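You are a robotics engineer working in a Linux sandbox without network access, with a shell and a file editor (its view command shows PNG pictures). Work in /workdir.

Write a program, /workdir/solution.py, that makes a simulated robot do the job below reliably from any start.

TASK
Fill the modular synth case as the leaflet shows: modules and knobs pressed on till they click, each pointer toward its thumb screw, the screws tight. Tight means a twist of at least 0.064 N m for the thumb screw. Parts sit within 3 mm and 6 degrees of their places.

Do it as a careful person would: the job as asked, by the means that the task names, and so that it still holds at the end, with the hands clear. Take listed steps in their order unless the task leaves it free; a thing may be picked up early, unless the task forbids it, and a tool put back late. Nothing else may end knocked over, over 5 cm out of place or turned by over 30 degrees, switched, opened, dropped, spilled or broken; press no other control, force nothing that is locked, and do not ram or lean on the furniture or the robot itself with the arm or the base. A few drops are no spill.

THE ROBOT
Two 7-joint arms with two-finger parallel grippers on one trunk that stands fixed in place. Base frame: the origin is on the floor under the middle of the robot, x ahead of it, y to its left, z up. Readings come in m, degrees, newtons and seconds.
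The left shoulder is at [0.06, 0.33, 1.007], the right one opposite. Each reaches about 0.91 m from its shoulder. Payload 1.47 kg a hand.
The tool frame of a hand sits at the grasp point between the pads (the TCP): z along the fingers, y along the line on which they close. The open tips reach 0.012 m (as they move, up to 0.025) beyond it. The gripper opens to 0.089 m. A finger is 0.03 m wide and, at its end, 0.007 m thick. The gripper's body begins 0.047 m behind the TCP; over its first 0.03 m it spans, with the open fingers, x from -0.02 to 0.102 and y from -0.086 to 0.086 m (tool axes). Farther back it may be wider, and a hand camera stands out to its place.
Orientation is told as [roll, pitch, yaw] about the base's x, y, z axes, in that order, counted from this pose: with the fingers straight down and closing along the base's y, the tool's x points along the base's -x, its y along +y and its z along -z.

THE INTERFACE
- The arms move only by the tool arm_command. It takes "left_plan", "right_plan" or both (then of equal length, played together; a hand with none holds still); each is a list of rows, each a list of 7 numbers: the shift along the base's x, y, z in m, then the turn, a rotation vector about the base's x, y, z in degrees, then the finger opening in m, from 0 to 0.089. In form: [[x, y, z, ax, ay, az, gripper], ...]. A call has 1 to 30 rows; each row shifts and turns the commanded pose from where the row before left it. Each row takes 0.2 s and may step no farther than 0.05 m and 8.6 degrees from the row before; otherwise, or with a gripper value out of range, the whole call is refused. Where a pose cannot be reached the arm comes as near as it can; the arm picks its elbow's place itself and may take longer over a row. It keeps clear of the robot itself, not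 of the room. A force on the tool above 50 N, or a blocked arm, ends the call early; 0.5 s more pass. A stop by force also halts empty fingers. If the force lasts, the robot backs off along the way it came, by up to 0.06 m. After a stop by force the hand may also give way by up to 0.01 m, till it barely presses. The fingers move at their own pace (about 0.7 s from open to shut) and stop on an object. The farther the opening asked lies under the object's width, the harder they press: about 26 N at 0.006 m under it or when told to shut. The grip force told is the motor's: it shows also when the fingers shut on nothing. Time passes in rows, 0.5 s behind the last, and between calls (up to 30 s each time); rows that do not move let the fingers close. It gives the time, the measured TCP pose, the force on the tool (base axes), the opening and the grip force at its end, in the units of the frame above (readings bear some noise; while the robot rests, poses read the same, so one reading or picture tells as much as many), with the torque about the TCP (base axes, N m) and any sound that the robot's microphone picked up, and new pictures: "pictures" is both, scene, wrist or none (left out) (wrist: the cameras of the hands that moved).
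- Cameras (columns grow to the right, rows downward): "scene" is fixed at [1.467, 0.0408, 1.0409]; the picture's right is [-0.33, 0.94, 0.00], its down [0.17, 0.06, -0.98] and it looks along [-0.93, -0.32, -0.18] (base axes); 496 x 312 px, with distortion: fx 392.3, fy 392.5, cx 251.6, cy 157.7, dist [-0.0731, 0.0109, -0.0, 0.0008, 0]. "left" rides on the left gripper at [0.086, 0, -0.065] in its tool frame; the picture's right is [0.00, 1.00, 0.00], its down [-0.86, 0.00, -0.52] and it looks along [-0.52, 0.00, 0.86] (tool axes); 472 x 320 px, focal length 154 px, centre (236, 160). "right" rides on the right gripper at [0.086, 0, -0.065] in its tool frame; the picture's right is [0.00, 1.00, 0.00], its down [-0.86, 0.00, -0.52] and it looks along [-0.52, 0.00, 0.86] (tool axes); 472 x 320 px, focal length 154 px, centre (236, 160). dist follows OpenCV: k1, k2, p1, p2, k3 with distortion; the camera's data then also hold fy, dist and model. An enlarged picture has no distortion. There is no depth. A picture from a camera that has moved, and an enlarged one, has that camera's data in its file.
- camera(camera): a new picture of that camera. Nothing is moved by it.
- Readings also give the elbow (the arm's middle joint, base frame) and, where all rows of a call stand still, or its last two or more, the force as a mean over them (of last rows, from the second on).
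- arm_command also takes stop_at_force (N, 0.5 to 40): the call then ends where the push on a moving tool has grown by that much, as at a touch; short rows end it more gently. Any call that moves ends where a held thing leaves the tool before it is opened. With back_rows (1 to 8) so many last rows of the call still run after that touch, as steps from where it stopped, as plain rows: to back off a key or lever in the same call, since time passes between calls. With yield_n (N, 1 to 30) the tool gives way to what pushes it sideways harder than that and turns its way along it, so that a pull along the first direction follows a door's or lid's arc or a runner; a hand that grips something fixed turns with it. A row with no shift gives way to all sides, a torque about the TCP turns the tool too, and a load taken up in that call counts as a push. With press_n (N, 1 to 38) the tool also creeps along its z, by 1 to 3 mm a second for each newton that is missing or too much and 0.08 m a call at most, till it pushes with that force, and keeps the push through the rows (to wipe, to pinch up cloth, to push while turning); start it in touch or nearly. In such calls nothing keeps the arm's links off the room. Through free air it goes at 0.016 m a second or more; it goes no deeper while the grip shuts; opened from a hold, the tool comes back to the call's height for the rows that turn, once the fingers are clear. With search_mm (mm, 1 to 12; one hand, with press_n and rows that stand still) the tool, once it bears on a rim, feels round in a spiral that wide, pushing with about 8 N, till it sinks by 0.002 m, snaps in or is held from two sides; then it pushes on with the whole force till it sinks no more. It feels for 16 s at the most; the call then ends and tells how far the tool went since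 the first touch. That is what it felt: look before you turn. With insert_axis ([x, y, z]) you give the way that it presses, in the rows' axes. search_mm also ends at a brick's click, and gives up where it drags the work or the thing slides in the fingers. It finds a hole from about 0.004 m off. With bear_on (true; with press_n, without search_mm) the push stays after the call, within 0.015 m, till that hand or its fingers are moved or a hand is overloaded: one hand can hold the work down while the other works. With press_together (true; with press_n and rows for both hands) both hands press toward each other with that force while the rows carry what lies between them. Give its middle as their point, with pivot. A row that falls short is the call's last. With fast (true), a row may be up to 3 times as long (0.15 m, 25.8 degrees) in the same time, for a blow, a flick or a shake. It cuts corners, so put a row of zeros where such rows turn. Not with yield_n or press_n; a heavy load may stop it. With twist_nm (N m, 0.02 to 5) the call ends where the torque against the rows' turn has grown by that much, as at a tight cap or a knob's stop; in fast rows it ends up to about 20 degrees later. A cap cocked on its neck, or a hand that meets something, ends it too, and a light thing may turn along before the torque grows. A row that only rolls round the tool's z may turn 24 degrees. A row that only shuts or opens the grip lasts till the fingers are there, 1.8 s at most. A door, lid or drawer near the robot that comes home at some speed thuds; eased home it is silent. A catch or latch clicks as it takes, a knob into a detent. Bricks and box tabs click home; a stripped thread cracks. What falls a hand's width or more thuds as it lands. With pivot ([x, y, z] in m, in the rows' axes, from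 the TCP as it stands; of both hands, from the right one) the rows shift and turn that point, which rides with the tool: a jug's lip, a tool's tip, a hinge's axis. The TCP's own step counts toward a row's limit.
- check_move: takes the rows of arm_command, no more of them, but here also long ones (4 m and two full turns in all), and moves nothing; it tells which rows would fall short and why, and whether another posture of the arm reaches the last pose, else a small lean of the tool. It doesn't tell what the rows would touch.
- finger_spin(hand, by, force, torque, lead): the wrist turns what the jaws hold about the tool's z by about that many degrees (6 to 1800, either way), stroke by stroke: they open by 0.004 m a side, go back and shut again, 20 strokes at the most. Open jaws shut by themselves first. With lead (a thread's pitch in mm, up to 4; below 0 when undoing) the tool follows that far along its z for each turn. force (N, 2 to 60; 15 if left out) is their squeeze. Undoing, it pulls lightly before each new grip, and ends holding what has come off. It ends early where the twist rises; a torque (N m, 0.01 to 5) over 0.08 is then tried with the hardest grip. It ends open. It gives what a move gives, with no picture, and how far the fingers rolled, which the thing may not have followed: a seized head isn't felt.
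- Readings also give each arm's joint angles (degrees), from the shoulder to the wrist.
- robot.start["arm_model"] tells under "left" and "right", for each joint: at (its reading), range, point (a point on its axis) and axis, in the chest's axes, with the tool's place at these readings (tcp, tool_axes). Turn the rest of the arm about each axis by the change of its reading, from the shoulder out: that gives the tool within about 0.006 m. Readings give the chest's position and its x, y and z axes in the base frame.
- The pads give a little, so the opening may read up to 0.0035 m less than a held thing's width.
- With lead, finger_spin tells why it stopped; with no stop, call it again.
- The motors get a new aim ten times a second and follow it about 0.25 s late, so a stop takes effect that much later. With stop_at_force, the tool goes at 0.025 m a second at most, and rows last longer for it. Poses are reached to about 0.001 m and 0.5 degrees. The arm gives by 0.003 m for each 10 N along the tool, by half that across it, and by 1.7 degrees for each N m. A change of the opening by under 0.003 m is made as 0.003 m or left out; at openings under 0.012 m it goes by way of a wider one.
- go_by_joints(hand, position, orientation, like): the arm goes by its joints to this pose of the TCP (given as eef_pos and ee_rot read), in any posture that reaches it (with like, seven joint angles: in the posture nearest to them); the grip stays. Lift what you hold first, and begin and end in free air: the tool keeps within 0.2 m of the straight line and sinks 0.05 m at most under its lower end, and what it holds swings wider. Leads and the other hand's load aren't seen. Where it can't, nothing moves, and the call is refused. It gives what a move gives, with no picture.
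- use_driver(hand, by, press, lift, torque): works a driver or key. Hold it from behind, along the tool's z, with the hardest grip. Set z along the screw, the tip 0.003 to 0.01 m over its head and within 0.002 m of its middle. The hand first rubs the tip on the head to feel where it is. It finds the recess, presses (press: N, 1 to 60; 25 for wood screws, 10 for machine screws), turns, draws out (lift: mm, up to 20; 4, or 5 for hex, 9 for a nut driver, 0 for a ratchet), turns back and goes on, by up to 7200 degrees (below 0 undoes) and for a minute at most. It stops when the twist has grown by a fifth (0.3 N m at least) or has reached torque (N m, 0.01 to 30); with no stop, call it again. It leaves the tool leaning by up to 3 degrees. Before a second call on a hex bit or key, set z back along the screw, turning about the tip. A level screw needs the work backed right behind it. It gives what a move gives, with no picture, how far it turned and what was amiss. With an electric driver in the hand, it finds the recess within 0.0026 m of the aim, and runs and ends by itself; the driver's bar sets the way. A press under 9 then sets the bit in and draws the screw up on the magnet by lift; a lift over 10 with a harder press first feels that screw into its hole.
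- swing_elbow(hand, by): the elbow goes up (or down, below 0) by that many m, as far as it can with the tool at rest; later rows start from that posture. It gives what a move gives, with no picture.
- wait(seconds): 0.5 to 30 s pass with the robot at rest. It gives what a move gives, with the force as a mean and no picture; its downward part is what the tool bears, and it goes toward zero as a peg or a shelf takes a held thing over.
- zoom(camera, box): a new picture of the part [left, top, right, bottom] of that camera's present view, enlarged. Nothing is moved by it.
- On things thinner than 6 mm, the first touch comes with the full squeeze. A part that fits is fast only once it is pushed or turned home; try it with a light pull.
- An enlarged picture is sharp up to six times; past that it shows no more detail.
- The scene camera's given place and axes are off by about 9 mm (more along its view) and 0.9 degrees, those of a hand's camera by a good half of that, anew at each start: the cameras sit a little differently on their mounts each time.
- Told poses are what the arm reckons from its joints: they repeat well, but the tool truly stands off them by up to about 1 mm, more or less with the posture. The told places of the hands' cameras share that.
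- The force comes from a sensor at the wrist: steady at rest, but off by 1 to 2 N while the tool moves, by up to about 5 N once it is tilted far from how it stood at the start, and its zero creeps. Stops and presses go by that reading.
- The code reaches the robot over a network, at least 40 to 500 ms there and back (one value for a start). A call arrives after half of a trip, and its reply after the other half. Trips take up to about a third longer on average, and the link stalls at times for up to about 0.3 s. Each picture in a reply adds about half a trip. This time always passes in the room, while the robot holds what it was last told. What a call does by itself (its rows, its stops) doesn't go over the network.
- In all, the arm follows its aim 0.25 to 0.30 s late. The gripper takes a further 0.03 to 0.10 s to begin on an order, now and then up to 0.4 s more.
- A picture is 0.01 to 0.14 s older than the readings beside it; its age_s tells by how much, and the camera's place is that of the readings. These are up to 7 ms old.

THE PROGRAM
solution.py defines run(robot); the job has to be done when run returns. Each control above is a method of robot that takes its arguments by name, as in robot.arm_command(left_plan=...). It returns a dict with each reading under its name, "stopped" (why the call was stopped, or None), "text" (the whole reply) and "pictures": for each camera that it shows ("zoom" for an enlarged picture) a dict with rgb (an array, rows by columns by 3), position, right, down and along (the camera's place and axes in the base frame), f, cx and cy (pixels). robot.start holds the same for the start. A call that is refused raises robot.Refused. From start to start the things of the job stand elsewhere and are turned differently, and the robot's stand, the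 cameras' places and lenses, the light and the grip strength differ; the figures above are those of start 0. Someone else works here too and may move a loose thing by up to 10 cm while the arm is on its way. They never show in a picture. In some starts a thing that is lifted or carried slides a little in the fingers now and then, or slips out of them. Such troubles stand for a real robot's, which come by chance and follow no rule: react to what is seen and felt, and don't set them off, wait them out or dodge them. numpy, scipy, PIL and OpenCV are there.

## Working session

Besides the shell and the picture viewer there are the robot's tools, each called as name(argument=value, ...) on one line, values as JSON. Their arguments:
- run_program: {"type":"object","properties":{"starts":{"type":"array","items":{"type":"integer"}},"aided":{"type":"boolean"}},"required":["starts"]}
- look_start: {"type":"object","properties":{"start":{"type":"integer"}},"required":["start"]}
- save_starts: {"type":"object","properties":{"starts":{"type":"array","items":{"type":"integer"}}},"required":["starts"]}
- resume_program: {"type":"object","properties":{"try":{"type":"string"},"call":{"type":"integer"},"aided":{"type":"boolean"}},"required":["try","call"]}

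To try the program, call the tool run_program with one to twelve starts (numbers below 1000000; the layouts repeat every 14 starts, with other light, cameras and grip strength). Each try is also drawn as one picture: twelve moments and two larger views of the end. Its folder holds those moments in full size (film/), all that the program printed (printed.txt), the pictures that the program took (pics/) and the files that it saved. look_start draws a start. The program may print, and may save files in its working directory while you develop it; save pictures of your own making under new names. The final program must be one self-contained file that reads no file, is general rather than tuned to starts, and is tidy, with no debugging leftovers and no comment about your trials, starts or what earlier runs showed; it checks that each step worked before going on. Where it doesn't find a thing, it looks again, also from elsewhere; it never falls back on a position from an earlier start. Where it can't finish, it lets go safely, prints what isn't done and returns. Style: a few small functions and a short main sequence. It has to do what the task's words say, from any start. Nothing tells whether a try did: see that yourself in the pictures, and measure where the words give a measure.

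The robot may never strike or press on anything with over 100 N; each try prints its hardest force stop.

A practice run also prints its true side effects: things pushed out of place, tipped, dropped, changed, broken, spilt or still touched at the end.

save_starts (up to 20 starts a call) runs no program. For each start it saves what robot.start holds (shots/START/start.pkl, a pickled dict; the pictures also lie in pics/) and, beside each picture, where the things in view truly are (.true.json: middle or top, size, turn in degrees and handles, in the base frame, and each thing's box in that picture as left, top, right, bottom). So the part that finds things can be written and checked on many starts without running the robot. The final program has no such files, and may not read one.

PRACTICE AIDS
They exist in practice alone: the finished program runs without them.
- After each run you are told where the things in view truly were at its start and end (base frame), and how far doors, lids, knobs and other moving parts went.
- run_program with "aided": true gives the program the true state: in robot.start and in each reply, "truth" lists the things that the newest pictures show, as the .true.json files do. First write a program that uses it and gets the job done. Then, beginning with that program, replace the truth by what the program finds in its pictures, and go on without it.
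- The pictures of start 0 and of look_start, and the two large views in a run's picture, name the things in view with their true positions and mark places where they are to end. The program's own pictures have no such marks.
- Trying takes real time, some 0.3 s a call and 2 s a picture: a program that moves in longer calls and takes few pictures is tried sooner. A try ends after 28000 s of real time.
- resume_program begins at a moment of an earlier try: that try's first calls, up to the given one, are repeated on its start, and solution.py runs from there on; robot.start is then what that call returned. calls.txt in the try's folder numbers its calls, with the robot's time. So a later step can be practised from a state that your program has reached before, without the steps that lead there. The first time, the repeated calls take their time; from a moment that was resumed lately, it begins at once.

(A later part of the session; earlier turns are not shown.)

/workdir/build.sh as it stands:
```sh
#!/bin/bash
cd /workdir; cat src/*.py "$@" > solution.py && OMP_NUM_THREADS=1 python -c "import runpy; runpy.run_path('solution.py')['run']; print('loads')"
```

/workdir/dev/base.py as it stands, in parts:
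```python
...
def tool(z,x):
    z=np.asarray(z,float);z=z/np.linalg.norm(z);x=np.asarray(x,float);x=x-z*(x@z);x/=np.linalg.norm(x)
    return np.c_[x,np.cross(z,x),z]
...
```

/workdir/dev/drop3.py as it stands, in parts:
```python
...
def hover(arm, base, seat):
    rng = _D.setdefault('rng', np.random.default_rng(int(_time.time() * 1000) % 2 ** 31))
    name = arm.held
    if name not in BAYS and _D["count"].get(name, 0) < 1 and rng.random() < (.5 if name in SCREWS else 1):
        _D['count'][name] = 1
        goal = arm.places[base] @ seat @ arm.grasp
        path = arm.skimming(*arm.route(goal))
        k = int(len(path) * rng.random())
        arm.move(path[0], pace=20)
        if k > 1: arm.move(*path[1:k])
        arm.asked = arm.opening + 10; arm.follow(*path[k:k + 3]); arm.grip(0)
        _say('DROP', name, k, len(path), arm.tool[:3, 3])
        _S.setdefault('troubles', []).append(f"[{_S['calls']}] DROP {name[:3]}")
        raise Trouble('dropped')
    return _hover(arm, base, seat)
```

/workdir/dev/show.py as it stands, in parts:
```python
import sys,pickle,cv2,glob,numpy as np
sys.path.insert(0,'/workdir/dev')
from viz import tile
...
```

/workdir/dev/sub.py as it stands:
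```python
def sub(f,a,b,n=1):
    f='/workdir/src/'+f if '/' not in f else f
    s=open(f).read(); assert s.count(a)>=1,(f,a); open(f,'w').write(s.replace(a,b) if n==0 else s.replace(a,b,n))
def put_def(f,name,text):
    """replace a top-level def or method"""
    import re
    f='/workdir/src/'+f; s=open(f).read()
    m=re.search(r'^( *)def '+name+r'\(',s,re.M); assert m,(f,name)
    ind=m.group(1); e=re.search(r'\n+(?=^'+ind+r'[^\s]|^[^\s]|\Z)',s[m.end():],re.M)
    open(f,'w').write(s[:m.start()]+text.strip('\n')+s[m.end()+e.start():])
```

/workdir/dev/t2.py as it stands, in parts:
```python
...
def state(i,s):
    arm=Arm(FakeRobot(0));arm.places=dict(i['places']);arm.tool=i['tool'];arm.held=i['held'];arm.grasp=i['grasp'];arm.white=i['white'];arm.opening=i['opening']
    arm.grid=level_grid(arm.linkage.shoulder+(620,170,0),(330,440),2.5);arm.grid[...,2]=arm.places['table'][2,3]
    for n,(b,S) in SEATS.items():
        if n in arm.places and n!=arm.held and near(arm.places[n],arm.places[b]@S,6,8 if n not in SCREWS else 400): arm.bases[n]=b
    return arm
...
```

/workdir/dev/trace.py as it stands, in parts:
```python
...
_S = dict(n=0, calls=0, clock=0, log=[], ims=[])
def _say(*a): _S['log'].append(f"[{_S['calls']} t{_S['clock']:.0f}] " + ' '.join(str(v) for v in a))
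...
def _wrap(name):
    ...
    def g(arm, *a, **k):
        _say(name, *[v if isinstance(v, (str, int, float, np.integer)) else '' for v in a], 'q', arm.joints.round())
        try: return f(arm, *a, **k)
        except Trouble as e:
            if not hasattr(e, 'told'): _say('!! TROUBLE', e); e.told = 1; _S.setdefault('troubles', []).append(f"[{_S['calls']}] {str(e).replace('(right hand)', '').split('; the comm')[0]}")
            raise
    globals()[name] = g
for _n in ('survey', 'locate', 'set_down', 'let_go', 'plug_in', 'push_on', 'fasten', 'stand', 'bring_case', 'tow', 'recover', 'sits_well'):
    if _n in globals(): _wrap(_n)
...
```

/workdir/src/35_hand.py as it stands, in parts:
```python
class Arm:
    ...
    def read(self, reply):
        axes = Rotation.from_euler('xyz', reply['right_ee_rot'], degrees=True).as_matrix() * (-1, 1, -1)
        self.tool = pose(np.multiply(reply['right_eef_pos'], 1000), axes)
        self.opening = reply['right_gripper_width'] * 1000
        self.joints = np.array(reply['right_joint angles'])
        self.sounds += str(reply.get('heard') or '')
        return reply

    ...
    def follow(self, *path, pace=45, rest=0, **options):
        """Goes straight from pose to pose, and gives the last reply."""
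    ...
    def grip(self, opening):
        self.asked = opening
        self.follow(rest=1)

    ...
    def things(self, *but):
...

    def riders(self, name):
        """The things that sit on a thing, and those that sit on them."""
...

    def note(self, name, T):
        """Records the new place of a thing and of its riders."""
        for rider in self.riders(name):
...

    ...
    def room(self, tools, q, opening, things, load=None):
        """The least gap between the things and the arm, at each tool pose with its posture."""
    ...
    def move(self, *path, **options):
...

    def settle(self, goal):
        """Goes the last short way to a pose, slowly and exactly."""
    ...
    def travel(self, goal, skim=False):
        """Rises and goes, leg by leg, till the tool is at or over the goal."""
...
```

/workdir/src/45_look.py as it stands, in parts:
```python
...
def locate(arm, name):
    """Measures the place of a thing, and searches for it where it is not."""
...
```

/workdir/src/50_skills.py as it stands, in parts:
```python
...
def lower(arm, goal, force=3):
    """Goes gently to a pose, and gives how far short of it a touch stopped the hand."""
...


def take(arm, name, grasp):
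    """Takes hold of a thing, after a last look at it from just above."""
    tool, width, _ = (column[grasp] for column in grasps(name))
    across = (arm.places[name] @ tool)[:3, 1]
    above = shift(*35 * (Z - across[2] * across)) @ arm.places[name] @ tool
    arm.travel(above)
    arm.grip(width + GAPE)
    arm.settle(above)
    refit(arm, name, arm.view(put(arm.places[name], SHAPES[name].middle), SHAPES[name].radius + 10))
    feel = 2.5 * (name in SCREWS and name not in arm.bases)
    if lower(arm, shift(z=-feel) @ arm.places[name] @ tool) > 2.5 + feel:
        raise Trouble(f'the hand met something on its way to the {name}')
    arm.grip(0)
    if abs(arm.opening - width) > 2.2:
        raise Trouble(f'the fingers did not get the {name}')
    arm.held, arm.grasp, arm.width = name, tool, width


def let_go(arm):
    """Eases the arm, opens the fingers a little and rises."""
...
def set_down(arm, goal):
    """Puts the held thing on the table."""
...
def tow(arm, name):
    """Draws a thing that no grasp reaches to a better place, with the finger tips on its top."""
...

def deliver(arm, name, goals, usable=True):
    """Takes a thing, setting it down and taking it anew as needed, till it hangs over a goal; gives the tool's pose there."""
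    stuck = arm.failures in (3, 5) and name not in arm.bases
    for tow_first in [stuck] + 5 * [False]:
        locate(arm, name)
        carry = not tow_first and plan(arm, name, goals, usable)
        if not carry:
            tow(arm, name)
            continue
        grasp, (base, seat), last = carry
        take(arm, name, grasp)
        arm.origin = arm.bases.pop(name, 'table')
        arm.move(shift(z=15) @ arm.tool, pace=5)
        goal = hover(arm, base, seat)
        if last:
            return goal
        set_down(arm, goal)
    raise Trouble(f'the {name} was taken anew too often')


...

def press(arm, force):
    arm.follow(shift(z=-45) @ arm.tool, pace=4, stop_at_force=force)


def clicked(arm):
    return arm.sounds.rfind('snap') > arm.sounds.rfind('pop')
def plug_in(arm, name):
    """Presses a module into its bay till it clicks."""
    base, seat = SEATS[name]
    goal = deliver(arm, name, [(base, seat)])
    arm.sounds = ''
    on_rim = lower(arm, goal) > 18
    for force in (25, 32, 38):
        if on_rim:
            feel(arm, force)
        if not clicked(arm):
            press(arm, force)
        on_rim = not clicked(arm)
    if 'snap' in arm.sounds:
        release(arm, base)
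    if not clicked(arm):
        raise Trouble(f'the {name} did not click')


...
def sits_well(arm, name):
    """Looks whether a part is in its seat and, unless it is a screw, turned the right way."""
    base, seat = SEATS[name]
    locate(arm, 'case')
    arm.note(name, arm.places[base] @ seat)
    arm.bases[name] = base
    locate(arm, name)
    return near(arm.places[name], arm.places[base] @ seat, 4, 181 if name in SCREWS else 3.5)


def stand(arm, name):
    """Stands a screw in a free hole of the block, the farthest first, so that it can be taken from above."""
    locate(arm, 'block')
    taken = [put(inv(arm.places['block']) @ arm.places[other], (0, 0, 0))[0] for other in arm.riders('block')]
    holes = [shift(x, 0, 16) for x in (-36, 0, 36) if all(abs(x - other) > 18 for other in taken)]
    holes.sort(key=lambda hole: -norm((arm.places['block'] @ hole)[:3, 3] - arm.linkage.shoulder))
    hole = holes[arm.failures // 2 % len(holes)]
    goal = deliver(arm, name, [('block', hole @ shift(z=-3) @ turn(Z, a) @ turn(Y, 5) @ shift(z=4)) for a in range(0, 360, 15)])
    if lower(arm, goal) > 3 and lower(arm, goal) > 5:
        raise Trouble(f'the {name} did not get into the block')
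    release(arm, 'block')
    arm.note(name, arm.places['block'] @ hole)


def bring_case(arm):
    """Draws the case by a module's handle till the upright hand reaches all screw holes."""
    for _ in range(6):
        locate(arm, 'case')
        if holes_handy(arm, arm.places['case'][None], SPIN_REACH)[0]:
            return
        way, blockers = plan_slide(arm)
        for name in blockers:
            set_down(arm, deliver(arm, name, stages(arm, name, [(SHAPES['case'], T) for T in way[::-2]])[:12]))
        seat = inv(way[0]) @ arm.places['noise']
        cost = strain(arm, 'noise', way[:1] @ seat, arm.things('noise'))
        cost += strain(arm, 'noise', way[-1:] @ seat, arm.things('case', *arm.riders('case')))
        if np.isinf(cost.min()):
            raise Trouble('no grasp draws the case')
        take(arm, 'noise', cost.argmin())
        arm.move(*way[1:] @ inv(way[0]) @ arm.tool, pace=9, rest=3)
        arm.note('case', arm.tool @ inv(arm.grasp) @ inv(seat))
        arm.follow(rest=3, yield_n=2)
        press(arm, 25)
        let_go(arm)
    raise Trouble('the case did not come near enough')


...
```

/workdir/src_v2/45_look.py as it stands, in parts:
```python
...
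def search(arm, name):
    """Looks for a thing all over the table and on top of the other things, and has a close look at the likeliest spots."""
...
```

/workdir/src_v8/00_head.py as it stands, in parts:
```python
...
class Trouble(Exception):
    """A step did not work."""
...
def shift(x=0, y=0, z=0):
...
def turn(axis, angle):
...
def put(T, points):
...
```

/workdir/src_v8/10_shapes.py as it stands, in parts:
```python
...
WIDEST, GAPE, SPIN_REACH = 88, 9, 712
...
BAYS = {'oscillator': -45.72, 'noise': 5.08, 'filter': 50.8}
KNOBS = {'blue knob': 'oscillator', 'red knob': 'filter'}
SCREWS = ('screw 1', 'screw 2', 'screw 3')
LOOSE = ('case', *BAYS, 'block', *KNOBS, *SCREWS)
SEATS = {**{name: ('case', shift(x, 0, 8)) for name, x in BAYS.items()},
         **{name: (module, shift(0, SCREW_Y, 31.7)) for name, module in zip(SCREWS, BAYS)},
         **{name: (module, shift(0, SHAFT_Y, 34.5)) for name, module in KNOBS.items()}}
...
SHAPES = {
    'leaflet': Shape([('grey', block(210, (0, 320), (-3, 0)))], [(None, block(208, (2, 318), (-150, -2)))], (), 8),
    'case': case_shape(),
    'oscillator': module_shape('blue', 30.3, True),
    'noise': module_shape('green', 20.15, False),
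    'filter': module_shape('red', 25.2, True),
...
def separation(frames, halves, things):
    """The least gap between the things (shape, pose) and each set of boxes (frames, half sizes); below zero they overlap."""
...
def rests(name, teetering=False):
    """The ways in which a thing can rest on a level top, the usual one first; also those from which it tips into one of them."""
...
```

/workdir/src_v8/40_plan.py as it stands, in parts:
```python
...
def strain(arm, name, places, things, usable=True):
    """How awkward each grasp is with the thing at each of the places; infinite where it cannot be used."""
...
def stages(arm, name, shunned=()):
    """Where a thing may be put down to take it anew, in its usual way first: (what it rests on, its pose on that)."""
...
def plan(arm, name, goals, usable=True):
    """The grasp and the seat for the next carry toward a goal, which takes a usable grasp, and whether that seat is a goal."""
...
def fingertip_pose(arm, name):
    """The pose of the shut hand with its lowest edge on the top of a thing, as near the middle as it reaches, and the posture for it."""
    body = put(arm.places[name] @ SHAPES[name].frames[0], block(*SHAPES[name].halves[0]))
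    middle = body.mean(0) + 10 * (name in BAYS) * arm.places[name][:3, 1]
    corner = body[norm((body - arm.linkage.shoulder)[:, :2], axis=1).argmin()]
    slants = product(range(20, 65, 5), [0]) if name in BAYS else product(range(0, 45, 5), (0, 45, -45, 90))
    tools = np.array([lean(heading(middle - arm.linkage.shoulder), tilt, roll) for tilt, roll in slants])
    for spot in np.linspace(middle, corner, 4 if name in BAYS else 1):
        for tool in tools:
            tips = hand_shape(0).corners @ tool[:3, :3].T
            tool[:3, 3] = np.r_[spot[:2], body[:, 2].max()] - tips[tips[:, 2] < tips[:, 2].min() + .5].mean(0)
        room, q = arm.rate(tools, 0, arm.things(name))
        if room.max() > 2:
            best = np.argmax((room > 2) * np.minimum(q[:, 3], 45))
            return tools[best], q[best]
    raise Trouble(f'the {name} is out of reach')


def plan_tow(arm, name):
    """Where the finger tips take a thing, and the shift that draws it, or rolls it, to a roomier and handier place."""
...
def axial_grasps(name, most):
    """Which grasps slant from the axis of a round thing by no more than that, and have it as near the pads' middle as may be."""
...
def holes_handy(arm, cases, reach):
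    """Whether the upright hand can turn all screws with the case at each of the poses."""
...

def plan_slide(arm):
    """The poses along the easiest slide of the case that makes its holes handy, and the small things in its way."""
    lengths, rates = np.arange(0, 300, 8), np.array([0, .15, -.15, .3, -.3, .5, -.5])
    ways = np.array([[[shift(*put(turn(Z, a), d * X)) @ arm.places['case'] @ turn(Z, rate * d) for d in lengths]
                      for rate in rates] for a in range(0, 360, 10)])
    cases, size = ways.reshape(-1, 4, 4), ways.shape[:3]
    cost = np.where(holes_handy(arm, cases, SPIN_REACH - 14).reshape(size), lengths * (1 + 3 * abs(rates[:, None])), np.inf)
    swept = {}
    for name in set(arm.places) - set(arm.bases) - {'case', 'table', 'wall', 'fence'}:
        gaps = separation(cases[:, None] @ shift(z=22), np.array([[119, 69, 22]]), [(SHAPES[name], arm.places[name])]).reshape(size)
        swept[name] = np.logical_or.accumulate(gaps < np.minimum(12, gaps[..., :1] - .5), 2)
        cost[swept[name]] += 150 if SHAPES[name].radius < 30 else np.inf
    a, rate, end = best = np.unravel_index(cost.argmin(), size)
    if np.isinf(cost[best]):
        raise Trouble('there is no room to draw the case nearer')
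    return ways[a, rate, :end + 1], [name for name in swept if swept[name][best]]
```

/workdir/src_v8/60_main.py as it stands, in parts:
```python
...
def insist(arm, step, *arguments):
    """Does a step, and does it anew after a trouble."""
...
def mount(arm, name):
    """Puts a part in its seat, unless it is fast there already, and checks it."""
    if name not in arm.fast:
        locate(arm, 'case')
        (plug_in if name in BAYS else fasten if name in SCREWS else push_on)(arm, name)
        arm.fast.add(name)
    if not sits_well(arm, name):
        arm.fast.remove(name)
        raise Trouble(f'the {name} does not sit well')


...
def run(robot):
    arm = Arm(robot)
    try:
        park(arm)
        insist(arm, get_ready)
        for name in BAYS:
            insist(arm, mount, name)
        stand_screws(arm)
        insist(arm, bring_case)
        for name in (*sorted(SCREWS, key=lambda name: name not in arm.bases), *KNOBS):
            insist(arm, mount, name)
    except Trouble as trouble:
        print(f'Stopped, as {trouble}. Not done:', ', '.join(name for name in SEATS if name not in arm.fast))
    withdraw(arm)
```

```bash
cd /workdir && sed -n 356,470p runs/043_start518/trace.txt | grep -E "fit|plan|TROUBLE|tow|survey|DROP" | sed 's/  */ /g' | cut -c1-150 | head -70; for s in 519 530 523 528; do grep -h DROP runs/043_start$s/trace.txt; done
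```

```text
[681 t1582] fit 183 blue knob 0.94 [ 499.3 -454.5 738.4] d [ 0.1 -0.5 0.1 -0. 0. 0.3]
[688 t1596] DROP blue knob 19 23 [ 674.7 -155.2 832.6]
[688 t1596] !! TROUBLE dropped
[695 t1605] fit 184 case 0.96 [ 680.9 -187.3 751.7] d [ 0.3 -0. 0.2 0. 0. -0. ]
[697 t1608] fit 185 blue knob 0.55 [ 654. -173. 779.] d [-20.7 -17.8 -15.4 -59. 111. 125.6]
[701 t1615] fit 186 blue knob 0.44 [ 669. -162.2 779.1] d [ -5.7 -7. -15.3 94.3 -28.6 -71.4]
[701 t1615] fit 187 blue knob 0.40 [ 647.2 -132.2 776.3] d [-27.5 23. -18.1 29.1 89.6 67.3]
[701 t1615] survey q [ 15. 17. -3. 111. 3. 36. -66.]
[720 t1644] fit 188 blue knob 0.49 [ 610.9 -168.1 778.8] d [-63.8 -12.9 -15.6 79.7 41.8 -3. ]
[720 t1644] fit 189 blue knob 0.59 [ 620.5 -194.1 778. ] d [ -54.2 -38.9 -16.4 -0. 0. -171.6]
[720 t1644] fit 190 blue knob 0.41 [ 713.8 -141.9 778.9] d [ 39.1 13.3 -15.5 29.1 92.8 66.3]
[720 t1644] fit 191 blue knob 0.59 [ 596.9 -146.1 777.8] d [-77.8 9.1 -16.6 0. -0. 46.4]
[720 t1644] fit 192 blue knob 0.34 [ 697.2 -104.6 779. ] d [ 22.5 50.6 -15.4 94.3 -29. -71.8]
[720 t1644] fit 193 blue knob 0.40 [ 626.9 -140.4 778.1] d [-47.8 14.8 -16.3 0. -0. 11.5]
[720 t1644] fit 194 blue knob 0.46 [ 682.5 -157. 779.2] d [ 7.8 -1.8 -15.2 94.2 -30.3 -72.9]
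[723 t1664] fit 195 blue knob 0.59 [ 603.5 -153. 779. ] d [-6.3 14.5 0. 0. 0. 89.8]
[727 t1671] fit 196 blue knob 0.52 [ 610.4 -165.8 779.1] d [0.5 1.7 0. 0. 0. 2.2]
[727 t1671] fit 197 blue knob 0.67 [ 601.9 -152.4 770.5] d [-7.9 15.1 -8.5 -1.9 5.3 90.3]
[731 t1684] fit 198 blue knob 0.51 [ 613.5 -171.6 779. ] d [ -6.3 21. 1.2 -65.3 102.5 120.9]
[735 t1690] fit 199 blue knob 0.63 [ 618.8 -187. 779. ] d [-1. 5.5 1.2 20.9 93.6 60.1]
[735 t1690] fit 200 blue knob 0.51 [ 613.5 -171.9 779.2] d [ -6.4 20.6 1.4 59. 58.9 -30.7]
[739 t1703] fit 201 blue knob 0.62 [ 603.2 -152.1 779. ] d [ 5.9 -7.1 1.2 43.3 90.9 79. ]
[744 t1711] fit 202 blue knob 0.58 [ 609.9 -165.4 779. ] d [ 12.6 -20.4 1.2 40.5 -114. -120.2]
[744 t1711] fit 203 blue knob 0.60 [ 602.2 -151.5 775. ] d [ 4.9 -6.5 -2.8 35.3 95.2 69.6]
[749 t1724] fit 204 blue knob 0.65 [ 718.8 -140.1 779. ] d [ 3.9 2.4 0. 0. -0. 0.8]
[753 t1730] fit 205 blue knob 0.54 [ 716.5 -138.2 779. ] d [ 1.7 4.3 -0. -0. 0. 0.5]
[753 t1730] fit 206 blue knob 0.49 [ 709.4 -115.7 773.8] d [ -5.5 26.8 -5.2 37.7 -58.8 -51.2]
[757 t1742] fit 207 blue knob 0.56 [ 606.9 -149.9 779. ] d [-20.5 -9.9 1.2 20.4 93.8 60.6]
[761 t1749] fit 208 blue knob 0.54 [ 603.4 -150.1 779.1] d [-23.9 -10.1 1.2 98.1 -23.3 -79.4]
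[761 t1749] fit 209 blue knob 0.50 [ 617. -145.2 774.5] d [-10.3 -5.2 -3.4 -34.2 174.8 6.2]
[761 t1749] plan blue knob none
[761 t1749] tow blue knob q [ 15. 12. 0. 122. 1. 32. -65.]
[775 t1777] fit 210 blue knob 0.61 [ 602.8 -151.4 779. ] d [ 2.5 -3.4 8.5 4.6 -2.1 0.2]
[779 t1784] fit 211 blue knob 0.48 [ 601. -147.9 777.9] d [ 0.6 0.1 7.4 118.5 47.7 119. ]
[779 t1784] fit 212 blue knob 0.61 [ 601.9 -151.7 774.9] d [ 1.5 -3.7 4.4 3.2 -0.7 -0.2]
[779 t1784] survey q [ 21. 8. -6. 128. 4. 28. -67.]
[799 t1816] fit 213 blue knob 0.56 [ 611.1 -168.1 779.1] d [ 10.7 -20.2 8.6 1.9 -5.3 -90.8]
[799 t1816] fit 214 blue knob 0.41 [ 713.8 -141.7 778.9] d [113.5 6.3 8.4 4.6 -2.1 -0.1]
[799 t1816] fit 215 blue knob 0.63 [ 621.9 -190.7 779.2] d [ 21.5 -42.7 8.7 1.8 -5.3 -91.6]
[799 t1816] fit 216 blue knob 0.61 [ 596.5 -145.2 778.5] d [ -3.9 2.8 8. 88.2 -45.5 55.5]
[799 t1816] fit 217 blue knob 0.37 [ 698.1 -105.6 779. ] d [97.7 42.4 8.5 4.5 -2.2 -1.3]
[799 t1816] fit 218 blue knob 0.42 [ 625.5 -138.3 778.3] d [ 25.1 9.7 7.8 -30.2 -96.8 -64.9]
[799 t1816] fit 219 blue knob 0.41 [ 681.8 -157.7 779. ] d [81.4 -9.7 8.5 4.6 -2.1 -0.1]
[802 t1836] fit 220 blue knob 0.64 [ 603.9 -152.6 779. ] d [-5.9 14.9 -0. 0. 0. 0.3]
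[806 t1843] fit 221 blue knob 0.60 [ 609.8 -165.7 779.1] d [-0. 1.9 0.1 0. 0. 0.3]
[806 t1843] fit 222 blue knob 0.54 [ 611.4 -167.6 781.5] d [ 1.5 -0.1 2.4 3. 1.1 0.2]
[811 t1856] fit 223 blue knob 0.66 [ 622.7 -189.7 779. ] d [ 0.3 0.3 0. -0. -0. 0.5]
[815 t1863] fit 224 blue knob 0.60 [ 617.7 -186.7 777.9] d [ -4.6 3.3 -1.2 -40.8 -86.8 60.5]
[815 t1863] fit 225 blue knob 0.52 [ 622.2 -190. 784. ] d [-0.2 0. 4.9 3.4 -9.7 0.9]
[820 t1876] fit 226 blue knob 0.57 [ 602.8 -151.5 779. ] d [ 5.5 -6.4 1.2 43.3 90.9 79. ]
[824 t1883] fit 227 blue knob 0.49 [ 609.4 -164.5 779.1] d [ 12.1 -19.4 1.3 85.9 27.1 7.3]
[824 t1883] fit 228 blue knob 0.59 [ 602. -151.6 774.8] d [ 4.7 -6.6 -3. 34.6 95.3 69.1]
[829 t1897] fit 229 blue knob 0.69 [ 718.8 -139.9 779. ] d [ 4. 2.6 0. 0. -0. 0.6]
[833 t1903] fit 230 blue knob 0.58 [ 716.3 -138.3 779. ] d [ 1.5 4.2 0. 0. -0. 0.4]
[833 t1903] fit 231 blue knob 0.51 [ 733.5 -166. 772.5] d [ 18.7 -23.4 -6.6 -28.5 -101.9 -69.8]
[837 t1915] fit 232 blue knob 0.58 [ 604.3 -150.1 779. ] d [-20.6 -12.6 1.2 -55.1 114.7 127.2]
[841 t1922] fit 233 blue knob 0.53 [ 603.5 -150.8 779. ] d [-21.3 -13.3 1.2 92.5 -31.9 -68.9]
[841 t1922] fit 234 blue knob 0.53 [ 604.4 -150.8 775.3] d [-20.4 -13.3 -2.5 97.2 -42.2 -58.6]
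[841 t1922] plan blue knob w17 c0.55 t0@27 > t0@45 table [ 558.5 -271.3 757.6] False 13.5s
[852 t1952] fit 235 blue knob 0.50 [ 718.2 -139.9 779. ] d [-0.7 0. 0. 0. -0. 0.4]
[852 t1952] !! TROUBLE the blue knob is no longer where it was
[861 t1964] fit 236 case 0.97 [ 680.8 -187.5 751.5] d [-0.1 -0.2 -0.2 -0. -0. 0. ]
[863 t1968] fit 237 blue knob 0.66 [ 719.4 -139.8 779. ] d [ 0.5 0.1 -0. 0. -0. -0. ]
[868 t1976] fit 238 blue knob 0.61 [ 717. -138. 779.] d [-1.8 1.9 -0. -0. 0. -0.2]
[868 t1976] fit 239 blue knob 0.53 [ 717.3 -137.8 778.7] d [ -1.5 2. -0.3 10.1 2.6 -179.6]
[868 t1976] survey q [ -4. 28. 20. 99. -13. 40. -55.]
[890 t2008] fit 240 blue knob 0.51 [ 611. -167.8 778.7] d [-107.8 -27.9 -0.3 0. 0. -91.1]
[890 t2008] fit 241 blue knob 0.54 [ 597.1 -146.4 777.7] d [-121.7 -6.6 -1.4 -31.5 -92.8 -69.3]
[890 t2008] fit 242 blue knob 0.60 [ 620.7 -194.1 778. ] d [-98.1 -54.2 -1.1 99.6 -18.6 81.1]
[890 t2008] fit 243 blue knob 0.41 [ 714.1 -141.8 779.1] d [-4.7 -1.9 0. -0. 0. -0.1]
[411 t823] DROP screw 2 12 13 [ 705.  -225.9  819.3]
[349 t633] DROP screw 2 8 21 [ 530.7 -142.9  802.5]
[495 t904] DROP screw 3 13 14 [532.  -58.8 783.3]
[612 t1130] DROP screw 1 11 18 [569.1  34.5 840.5]
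[252 t526] DROP screw 1 16 35 [ 610.6 -353.3  816.5]
[423 t883] DROP screw 3 5 13 [ 402.3 -307.6  788.2]
[1067 t2247] DROP screw 2 1 17 [ 580.8 -352.6  819.2]
[224 t414] DROP screw 1 16 31 [ 527.2 -396.   789.1]
[382 t749] DROP screw 2 18 20 [ 555.2 -120.2  779.8]
[487 t950] DROP screw 3 4 31 [ 415.3 -289.2  781.9]
```

```bash
cd /workdir && rm -rf src_v9 && cp -r src src_v9 && cat > /tmp/e.py <<'EOF'
import sys; sys.path.insert(0,'/workdir/dev')
from sub import *
put_def('40_plan.py','plan_slide','''
def case_gaps(arm, cases, name):
    return separation(cases[:, None] @ shift(z=22), np.array([[119, 69, 22]]), [(SHAPES[name], arm.places[name])])


def cramped(arm, name):
    """Whether a small thing lies on the table right beside the case."""
    low = put(arm.places[name], SHAPES[name].middle)[2] < arm.places['table'][2, 3] + 15
    return name in (*SCREWS, *KNOBS) and low and case_gaps(arm, arm.places['case'][None], name)[0] < 12


def plan_slide(arm):
    """The poses along the easiest slide of the case that makes its holes handy and frees what is cramped, and the small things in its way."""
    lengths, rates = np.arange(0, 300, 8), np.array([0, .15, -.15, .3, -.3, .5, -.5])
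    ways = np.array([[[shift(*put(turn(Z, a), d * X)) @ arm.places['case'] @ turn(Z, rate * d) for d in lengths]
                      for rate in rates] for a in range(0, 360, 10)])
    cases, size = ways.reshape(-1, 4, 4), ways.shape[:3]
    cost = np.where(holes_handy(arm, cases, SPIN_REACH - 14).reshape(size), lengths * (1 + 3 * abs(rates[:, None])), np.inf)
    swept = {}
    for name in set(arm.places) - set(arm.bases) - {'case', 'table', 'wall', 'fence'}:
        gaps = case_gaps(arm, cases, name).reshape(size)
        swept[name] = np.logical_or.accumulate(gaps < np.minimum(12, gaps[..., :1] - .5), 2)
        cost[swept[name]] += 150 if SHAPES[name].radius < 30 else np.inf
        if cramped(arm, name):
            cost[swept[name] | (gaps < 35)] = np.inf
    a, rate, end = best = np.unravel_index(cost.argmin(), size)
    if np.isinf(cost[best]):
        raise Trouble('there is no room to draw the case')
    return ways[a, rate, :end + 1], [name for name in swept if swept[name][best]]
''')
EOF
python /tmp/e.py; sed -n '/^def separation/,/^def resting/p' src/10_shapes.py | head -8; ./build.sh
cat > dev/t38.py <<'EOF'
from t2 import *
import time
rng=np.random.default_rng(int(sys.argv[1]))
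res={}
for s in range(504,518):
    try: I=ims(42,s)
    except Exception: continue
    first=I[min(I)]['places']
    cands=[i for i in I.values() if i['name'] in SCREWS and not i['held'] and len([b for b in BAYS if b in state(i,0).bases])==3]
    a=cands[rng.integers(len(cands))]
    full=[i for i in I.values() if all(n in i['places'] for n in LOOSE)][0]['places']
    for other in ('case','block','red knob'):
        arm=state(a,0);arm.held=None
        arm.bench = ConvexHull(np.vstack([put(full[name], SHAPES[name].corners) for name in LOOSE])[:, :2]).equations
        for n in SCREWS:
            if n not in arm.bases and arm.places[n][2,2]>.9: arm.bases[n]='block'
        name=a['name']; arm.bases.pop(name,None)
        shape=SHAPES[name]; c=put(arm.places[other],SHAPES[other].middle)
        while True:
            p=c+rng.uniform(-1,1,3)*(SHAPES[other].radius+20); p[2]=arm.places['table'][2,3]
            T=shift(*p)@turn(Z,rng.uniform(0,360))@rests(name)[0]
            g=separation(T[None,None]@shape.frames,shape.halves,[(SHAPES[other],arm.places[other])])[0]
            if -.3<g<2 and separation(T[None,None]@shape.frames,shape.halves,arm.things(name,'table'))[0]>-.3: break
        arm.places[name]=T
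        ok=np.isfinite(strain(arm,name,[T],arm.things(name))).any()
        try: plan_tow(arm,name); tw=True
        except Trouble: tw=False
        sl=None
        if cramped(arm,name):
            try: w,b=plan_slide(arm); sl=(len(w),b)
            except Trouble: sl=False
        print(s,other,'grasp',ok,'tow',tw,'slide',sl,p.round(),flush=True)
EOF
cd dev && OMP_NUM_THREADS=1 timeout 550 python t38.py 0
```

```text
def separation(frames, halves, things):
    """The least gap between the things (shape, pose) and each set of boxes (frames, half sizes); below zero they overlap."""
    if len(frames) > 200:
        return np.concatenate([separation(part, halves, things) for part in np.array_split(frames, 2)])
    others = inv(np.vstack([T @ shape.frames for shape, T in things]))
    sizes = np.vstack([shape.halves for shape, _ in things])
    middles = np.tensordot(frames[..., 3], others[:, :3], (-1, -1))
    gaps = norm(np.maximum(abs(middles) - sizes, 0), axis=-1) - norm(halves, axis=1)[:, None]
loads
504 case grasp False tow True slide (6, []) [ 784. -220.  729.]
504 block grasp True tow True slide None [ 587. -397.  729.]
504 red knob grasp True tow True slide None [ 433. -388.  729.]
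506 case grasp True tow False slide False [702. -65. 729.]
506 block grasp False tow True slide None [ 478. -254.  729.]
506 red knob grasp False tow True slide None [ 577. -102.  729.]
507 case grasp False tow False slide (16, []) [ 703. -185.  730.]
507 block grasp False tow True slide None [ 462. -298.  730.]
507 red knob grasp True tow True slide None [ 717. -276.  730.]
508 case grasp True tow True slide (10, []) [ 783. -198.  728.]
508 block grasp True tow True slide None [ 586. -150.  728.]
508 red knob grasp False tow True slide None [ 584. -229.  728.]
509 case grasp False tow False slide (11, []) [ 664. -337.  729.]
509 block grasp True tow True slide None [ 461. -393.  729.]
509 red knob grasp True tow True slide None [ 565. -437.  729.]
510 case grasp True tow True slide False [ 614. -148.  730.]
510 block grasp True tow True slide None [ 588. -254.  730.]
510 red knob grasp True tow True slide None [ 443. -261.  730.]
511 case grasp False tow False slide (14, ['red knob']) [ 852. -205.  729.]
511 block grasp False tow True slide None [ 485. -240.  729.]
511 red knob grasp True tow True slide None [ 644. -151.  729.]
512 case grasp True tow False slide (10, ['blue knob']) [653. -62. 730.]
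512 block grasp True tow True slide None [ 585. -243.  730.]
512 red knob grasp False tow True slide None [ 613. -319.  730.]
513 case grasp False tow False slide (9, []) [ 834. -366.  729.]
513 block grasp True tow True slide None [ 589. -379.  729.]
513 red knob grasp True tow True slide None [721. -53. 729.]
515 case grasp False tow True slide (5, []) [ 765. -264.  730.]
515 block grasp False tow True slide None [ 536. -405.  730.]
515 red knob grasp False tow True slide None [ 551. -248.  730.]
516 case grasp False tow False slide False [697.  89. 729.]
516 block grasp True tow True slide None [ 471. -199.  729.]
516 red knob grasp True tow True slide None [ 621. -118.  729.]
517 case grasp True tow True slide False [ 658. -149.  730.]
517 block grasp False tow True slide None [ 535. -302.  730.]
517 red knob grasp True tow True slide None [ 402. -408.  730.]
```

```bash
cd /workdir && cat > /tmp/e.py <<'EOF'
import sys; sys.path.insert(0,'/workdir/dev')
from sub import *
put_def('40_plan.py','plan_slide','''
def plan_slide(arm, suits, toll):
    """The poses along the easiest slide of the case to a place that suits, and the small things in its way, each at a toll."""
    lengths, rates = np.arange(0, 300, 8), np.array([0, .15, -.15, .3, -.3, .5, -.5])
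    ways = np.array([[[shift(*put(turn(Z, a), d * X)) @ arm.places['case'] @ turn(Z, rate * d) for d in lengths]
                      for rate in rates] for a in range(0, 360, 10)])
    cases, size = ways.reshape(-1, 4, 4), ways.shape[:3]
    cost, swept = np.where(suits(cases).reshape(size), lengths * (1 + 3 * abs(rates[:, None])), np.inf), {}
    for name in set(arm.places) - set(arm.bases) - {'case', 'table', 'wall', 'fence'}:
        gaps = case_gaps(arm, cases, name).reshape(size)
        swept[name] = np.logical_or.accumulate(gaps < np.minimum(12, gaps[..., :1] - .5), 2)
        cost[swept[name]] += toll if SHAPES[name].radius < 30 else np.inf
    a, rate, end = best = np.unravel_index(cost.argmin(), size)
    if np.isinf(cost[best]):
        raise Trouble('there is no room to draw the case')
    return ways[a, rate, :end + 1], [name for name in swept if swept[name][best]]
''')
sub('40_plan.py','''        if room.max() > 2:
            best = np.argmax((room > 2) * np.minimum(q[:, 3], 45))
''','''        if room.max() > (2 if name in BAYS else -2):
            best = np.argmax(50 * np.minimum(room, 2) + np.minimum(q[:, 3], 45))
''')
put_def('50_skills.py','bring_case','''
def bring_case(arm):
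    """Draws the case to where the upright hand reaches all screw holes, after clearing its way."""
    for _ in range(8):
        locate(arm, 'case')
        if holes_handy(arm, arm.places['case'][None], SPIN_REACH)[0]:
            return
        way, blockers = plan_slide(arm, lambda cases: holes_handy(arm, cases, SPIN_REACH - 14), 150)
        for name in blockers:
            set_down(arm, deliver(arm, name, stages(arm, name, [(SHAPES['case'], T) for T in way[::-2]])[:12]))
        if not blockers:
            draw_case(arm, way)
    raise Trouble('the case did not come near enough')
''')
sub('50_skills.py','''def deliver(arm, name''','''def draw_case(arm, way):
    """Slides the case through some poses by the handle of its middle module, and presses that home again."""
    seat = inv(way[0]) @ arm.places['noise']
    cost = strain(arm, 'noise', way[:1] @ seat, arm.things('noise'))
    cost += strain(arm, 'noise', way[-1:] @ seat, arm.things('case', *arm.riders('case')))
    if np.isinf(cost.min()):
        raise Trouble('no grasp draws the case')
    take(arm, 'noise', cost.argmin())
    arm.move(*way[1:] @ inv(way[0]) @ arm.tool, pace=9, rest=3)
    arm.note('case', arm.tool @ inv(arm.grasp) @ inv(seat))
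    arm.follow(rest=3, yield_n=2)
    press(arm, 25)
    let_go(arm)


def dislodge(arm, name):
    """Makes a thing easier to get at: draws the case away from it, or else tows it."""
    if cramped(arm, name):
        draw_case(arm, plan_slide(arm, lambda cases: case_gaps(arm, cases, name) > 35, np.inf)[0])
    else:
        tow(arm, name)


def deliver(arm, name''')
sub('50_skills.py','''    for tow_first in [stuck] + 5 * [False]:
        locate(arm, name)
        carry = not tow_first and plan(arm, name, goals, usable)
        if not carry:
            tow(arm, name)
''','''    for hopeless in [stuck] + 5 * [False]:
        locate(arm, name)
        carry = not hopeless and plan(arm, name, goals, usable)
        if not carry:
            dislodge(arm, name)
''')
sub('50_skills.py','''def press(arm, force):
    arm.follow(shift(z=-45) @ arm.tool, pace=4, stop_at_force=force)


''','')
sub('50_skills.py','''def take(arm, name, grasp):''','''def press(arm, force):
    arm.follow(shift(z=-45) @ arm.tool, pace=4, stop_at_force=force)


def take(arm, name, grasp):''')
sub('50_skills.py','''        stand(arm, name)
        locate(arm, 'case')
''','''        stand(arm, name)
    bring_case(arm)
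''')
sub('50_skills.py','''    base, seat = SEATS[name]
    goal = deliver(arm, name, [(base, seat)])
''','''    base, seat = SEATS[name]
    locate(arm, 'case')
    goal = deliver(arm, name, [(base, seat)])
''')
sub('50_skills.py','''    base, seat = SEATS[name]
    goal = deliver(arm, name, [(base, seat)], axial_grasps(name, 25))
''','''    base, seat = SEATS[name]
    if arm.failures % 2:
        bring_case(arm)
    else:
        locate(arm, 'case')
    goal = deliver(arm, name, [(base, seat)], axial_grasps(name, 25))
''')
sub('60_main.py','''        locate(arm, 'case')
        (plug_in''','''        (plug_in''')
sub('60_main.py','''        insist(arm, bring_case)
''','')
EOF
python /tmp/e.py; ./build.sh; sed -i "s/try: w,b=plan_slide(arm); sl=(len(w),b)/try: w,b=plan_slide(arm,lambda cases: case_gaps(arm, cases, name) > 35, np.inf); sl=(len(w),b)/; s/for other in ('case','block','red knob')/for other in ('case','case')/" dev/t38.py; cd dev && OMP_NUM_THREADS=1 timeout 550 python t38.py 1
```

```text
loads
504 case grasp True tow True slide (7, []) [ 774. -281.  729.]
504 case grasp False tow False slide (6, []) [ 561. -128.  729.]
506 case grasp False tow False slide (17, []) [ 852. -108.  729.]
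506 case grasp False tow False slide (8, []) [ 585. -128.  729.]
507 case grasp True tow True slide (6, []) [690. -50. 730.]
507 case grasp False tow False slide (6, []) [ 584. -201.  730.]
508 case grasp False tow True slide (8, []) [ 693. -245.  728.]
508 case grasp False tow False slide (6, []) [613.  -5. 728.]
509 case grasp True tow False slide (6, []) [ 606. -201.  729.]
509 case grasp False tow True slide (5, []) [773. -95. 729.]
510 case grasp False tow True slide (6, []) [845. -96. 730.]
510 case grasp False tow True slide (6, []) [ 670. -133.  730.]
511 case grasp False tow True slide (7, []) [ 714. -365.  729.]
511 case grasp False tow False slide False [ 799. -108.  729.]
512 case grasp False tow True slide (6, []) [675.  60. 730.]
512 case grasp False tow False slide (6, []) [675.  42. 730.]
513 case grasp False tow False slide (7, []) [ 610. -235.  729.]
513 case grasp False tow False slide (8, []) [ 606. -261.  729.]
515 case grasp False tow True slide (6, []) [ 603. -409.  730.]
515 case grasp False tow False slide (6, []) [ 608. -258.  730.]
516 case grasp False tow False slide (6, []) [942.  46. 729.]
516 case grasp False tow False slide (6, []) [820. -89. 729.]
517 case grasp False tow False slide (11, []) [ 853. -217.  730.]
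517 case grasp True tow True slide (6, []) [ 648. -323.  730.]
```

```bash
cd /workdir && cat > dev/t39.py <<'EOF'
import glob,re,sys
import numpy as np
for d in sorted(glob.glob('/workdir/runs/0[234]*/trace.txt')):
    L=open(d).read().split('\n')
    for k,l in enumerate(L):
        if 'left the tool' in l and ' * ' in l or ' DROP ' in l and '043' in d:
            if 'DROP' in l:
                p=np.array(list(map(float,re.search(r'\[([ \d.-]+)\]$',l).group(1).split())))
            else: p=np.array(eval(re.search(r' p (\[.*?\])',l).group(1)))*1000
            name=[re.search(r'plan (.*?) w',x).group(1) for x in L[:k] if re.search(r'plan (.*?) w',x)][-1]
            if 'screw' not in name and 'knob' not in name: continue
            nxt=None;last=None
            for x in L[k:]:
                m=re.search(r'fit \d+ '+name+r' +([\d.]+) \[(.*?)\]',x)
                if m and float(m.group(1))>.7: last=np.array(list(map(float,m.group(2).split())))
                if 'plan '+name in x: break
            print(d.split('/')[3],name,p.round(),None if last is None else (last.round(),round(np.linalg.norm((last-p)[:2]))))
EOF
python dev/t39.py
```

```text
020_start8 screw 1 [ 550. -185.  797.] None
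025_start20 screw 1 [ 532. -198.  794.] (array([ 519., -204.,  740.]), 15)
025_start20 screw 2 [529. -61. 792.] (array([528., -50., 737.]), 11)
025_start20 screw 3 [677. -66. 792.] (array([668., -64., 737.]), 9)
027_start16 screw 2 [495.  -9. 781.] (array([461.,  32., 740.]), 53)
027_start25 screw 1 [ 545. -191.  783.] (array([ 556., -169.,  740.]), 25)
027_start25 screw 1 [ 579. -173.  782.] (array([ 575., -183.,  738.]), 11)
029_start102 screw 2 [ 525. -154.  803.] (array([505., -74., 738.]), 82)
029_start102 screw 3 [ 468. -244.  786.] (array([ 528., -276.,  741.]), 67)
029_start109 screw 1 [ 562. -120.  783.] (array([ 563., -159.,  738.]), 38)
029_start110 screw 2 [ 584. -127.  799.] (array([ 586., -130.,  737.]), 3)
032_start113 screw 2 [ 510. -109.  782.] (array([ 476., -176.,  737.]), 75)
032_start120 red knob [ 670. -280.  783.] (array([ 657., -309.,  739.]), 32)
032_start120 red knob [ 529. -293.  799.] (array([ 632., -312.,  739.]), 104)
032_start123 screw 1 [ 562. -121.  783.] (array([ 532., -135.,  740.]), 33)
032_start138 screw 1 [506. -82. 781.] (array([ 531., -141.,  737.]), 64)
033_start201 screw 1 [ 698. -359.  801.] (array([ 688., -386.,  736.]), 28)
033_start203 screw 3 [ 520. -210.  782.] (array([ 510., -236.,  741.]), 27)
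033_start209 screw 2 [ 507. -206.  785.] (array([ 481., -211.,  740.]), 27)
034_start301 screw 3 [ 516. -212.  780.] (array([ 510., -222.,  740.]), 12)
042_start512 screw 3 [ 484. -213.  786.] (array([ 485., -221.,  741.]), 8)
043_start518 screw 1 [ 592. -388.  792.] (array([ 609., -411.,  738.]), 29)
043_start518 screw 2 [ 644. -360.  783.] (array([ 641., -410.,  740.]), 50)
043_start518 blue knob [ 675. -155.  833.] None
043_start519 screw 2 [ 705. -226.  819.] None
043_start520 screw 2 [ 524. -204.  801.] (array([ 501., -250.,  737.]), 52)
043_start520 screw 3 [ 470. -222.  800.] (array([ 591., -308.,  740.]), 148)
043_start520 blue knob [ 757. -171.  834.] (array([ 743., -184.,  778.]), 20)
043_start520 red knob [ 653. -145.  832.] (array([ 622., -126.,  779.]), 36)
043_start521 screw 2 [ 652. -110.  840.] (array([ 704., -311.,  737.]), 208)
043_start522 screw 1 [537. -56. 786.] (array([538., -71., 737.]), 16)
043_start522 screw 2 [ 565. -156.  820.] (array([ 526., -171.,  756.]), 43)
043_start522 blue knob [651. -97. 832.] (array([ 634., -140.,  778.]), 46)
043_start522 red knob [ 668. -179.  832.] (array([ 635., -193.,  781.]), 36)
043_start523 screw 1 [ 611. -353.  816.] (array([ 625., -376.,  739.]), 27)
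043_start523 screw 3 [ 402. -308.  788.] None
043_start523 screw 2 [ 581. -353.  819.] (array([ 524., -371.,  755.]), 60)
043_start524 screw 1 [ 574. -216.  793.] (array([ 626., -245.,  738.]), 60)
043_start524 screw 2 [ 533. -300.  791.] (array([ 656., -379.,  738.]), 147)
043_start524 screw 3 [552. -57. 784.] (array([584., -58., 738.]), 33)
043_start525 screw 1 [ 495. -278.  800.] (array([ 434., -350.,  738.]), 94)
043_start525 screw 3 [ 488. -254.  802.] (array([ 497., -274.,  754.]), 21)
043_start525 red knob [543. -92. 782.] (array([ 555., -110.,  740.]), 21)
043_start525 blue knob [ 566. -327.  792.] (array([ 522., -347.,  738.]), 48)
043_start526 screw 1 [543. -75. 782.] (array([532., -65., 738.]), 15)
043_start526 screw 2 [ 522. -263.  797.] (array([ 485., -381.,  740.]), 124)
043_start526 screw 3 [531. -50. 783.] (array([438., -54., 737.]), 93)
043_start526 blue knob [ 720. -215.  824.] (array([ 759., -252.,  739.]), 54)
043_start526 red knob [724. -62. 834.] (array([714., -98., 781.]), 37)
043_start528 screw 1 [ 527. -396.  789.] (array([ 526., -476.,  737.]), 80)
043_start528 screw 2 [ 555. -120.  780.] (array([ 587., -108.,  740.]), 34)
043_start528 screw 3 [ 415. -289.  782.] None
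043_start529 screw 2 [ 436. -402.  781.] (array([ 430., -410.,  737.]), 9)
043_start529 screw 3 [ 476. -325.  792.] (array([ 506., -343.,  740.]), 35)
043_start529 blue knob [ 584. -409.  821.] (array([ 561., -403.,  738.]), 24)
043_start529 red knob [ 668. -264.  832.] (array([ 668., -265.,  794.]), 1)
043_start530 screw 2 [ 531. -143.  802.] (array([ 972., -163.,  737.]), 441)
043_start530 screw 3 [532. -59. 783.] (array([513., -73., 737.]), 24)
043_start530 screw 1 [569.  34. 840.] (array([568.,  -9., 777.]), 44)
```

```bash
cd /workdir && cat > dev/drop4.py <<'EOF'


# ---- injected drops beside the case
_hover = hover
_D = dict(count={})
def hover(arm, base, seat):
    rng = _D.setdefault('rng', np.random.default_rng(int(_time.time() * 1000) % 2 ** 31))
    name = arm.held
    if name not in BAYS and _D["count"].get(name, 0) < 1 and rng.random() < (.7 if name in SCREWS else 1):
        _D['count'][name] = 1
        r = 9.5 if name in SCREWS else 12
        spots = [(x, s * (67 + r), 0) for x in np.linspace(-90, 90, 7) for s in (1, -1)] + [(s * (119 + r), y, 0) for y in (-40, 0, 40) for s in (1, -1)]
        now = put(arm.tool @ inv(arm.grasp), SHAPES[name].middle)
        for k in rng.permutation(len(spots)):
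            p = put(arm.places['case'], spots[k])
            if norm((p - arm.linkage.shoulder)[:2]) > 720: continue
            tools = np.array([shift(*(p + h * Z - now)) @ arm.tool for h in range(70, 10, -2)])
            room, q = arm.rate(tools, arm.opening + GAPE, arm.things())
            ok = np.cumprod(room > 2).sum()
            if ok:
                arm.travel(tools[0], skim=True); arm.settle(tools[0]); lower(arm, tools[ok - 1])
                arm.grip(arm.opening + GAPE); arm.follow(shift(z=30) @ arm.tool); arm.grip(0)
                _say('DROP', name, p, arm.tool[:3, 3])
                _S.setdefault('troubles', []).append(f"[{_S['calls']}] DROP {name[:3]}")
                raise Trouble('dropped')
    return _hover(arm, base, seat)
_draw = draw_case
def draw_case(arm, way):
    _S.setdefault('troubles', []).append(f"[{_S['calls']}] draw {len(way)}")
    return _draw(arm, way)
EOF
sed -i "s/'bring_case', 'tow',/'bring_case', 'draw_case', 'tow',/" dev/trace.py; ./build.sh dev/trace.py dev/drop4.py
```

```text
loads
```

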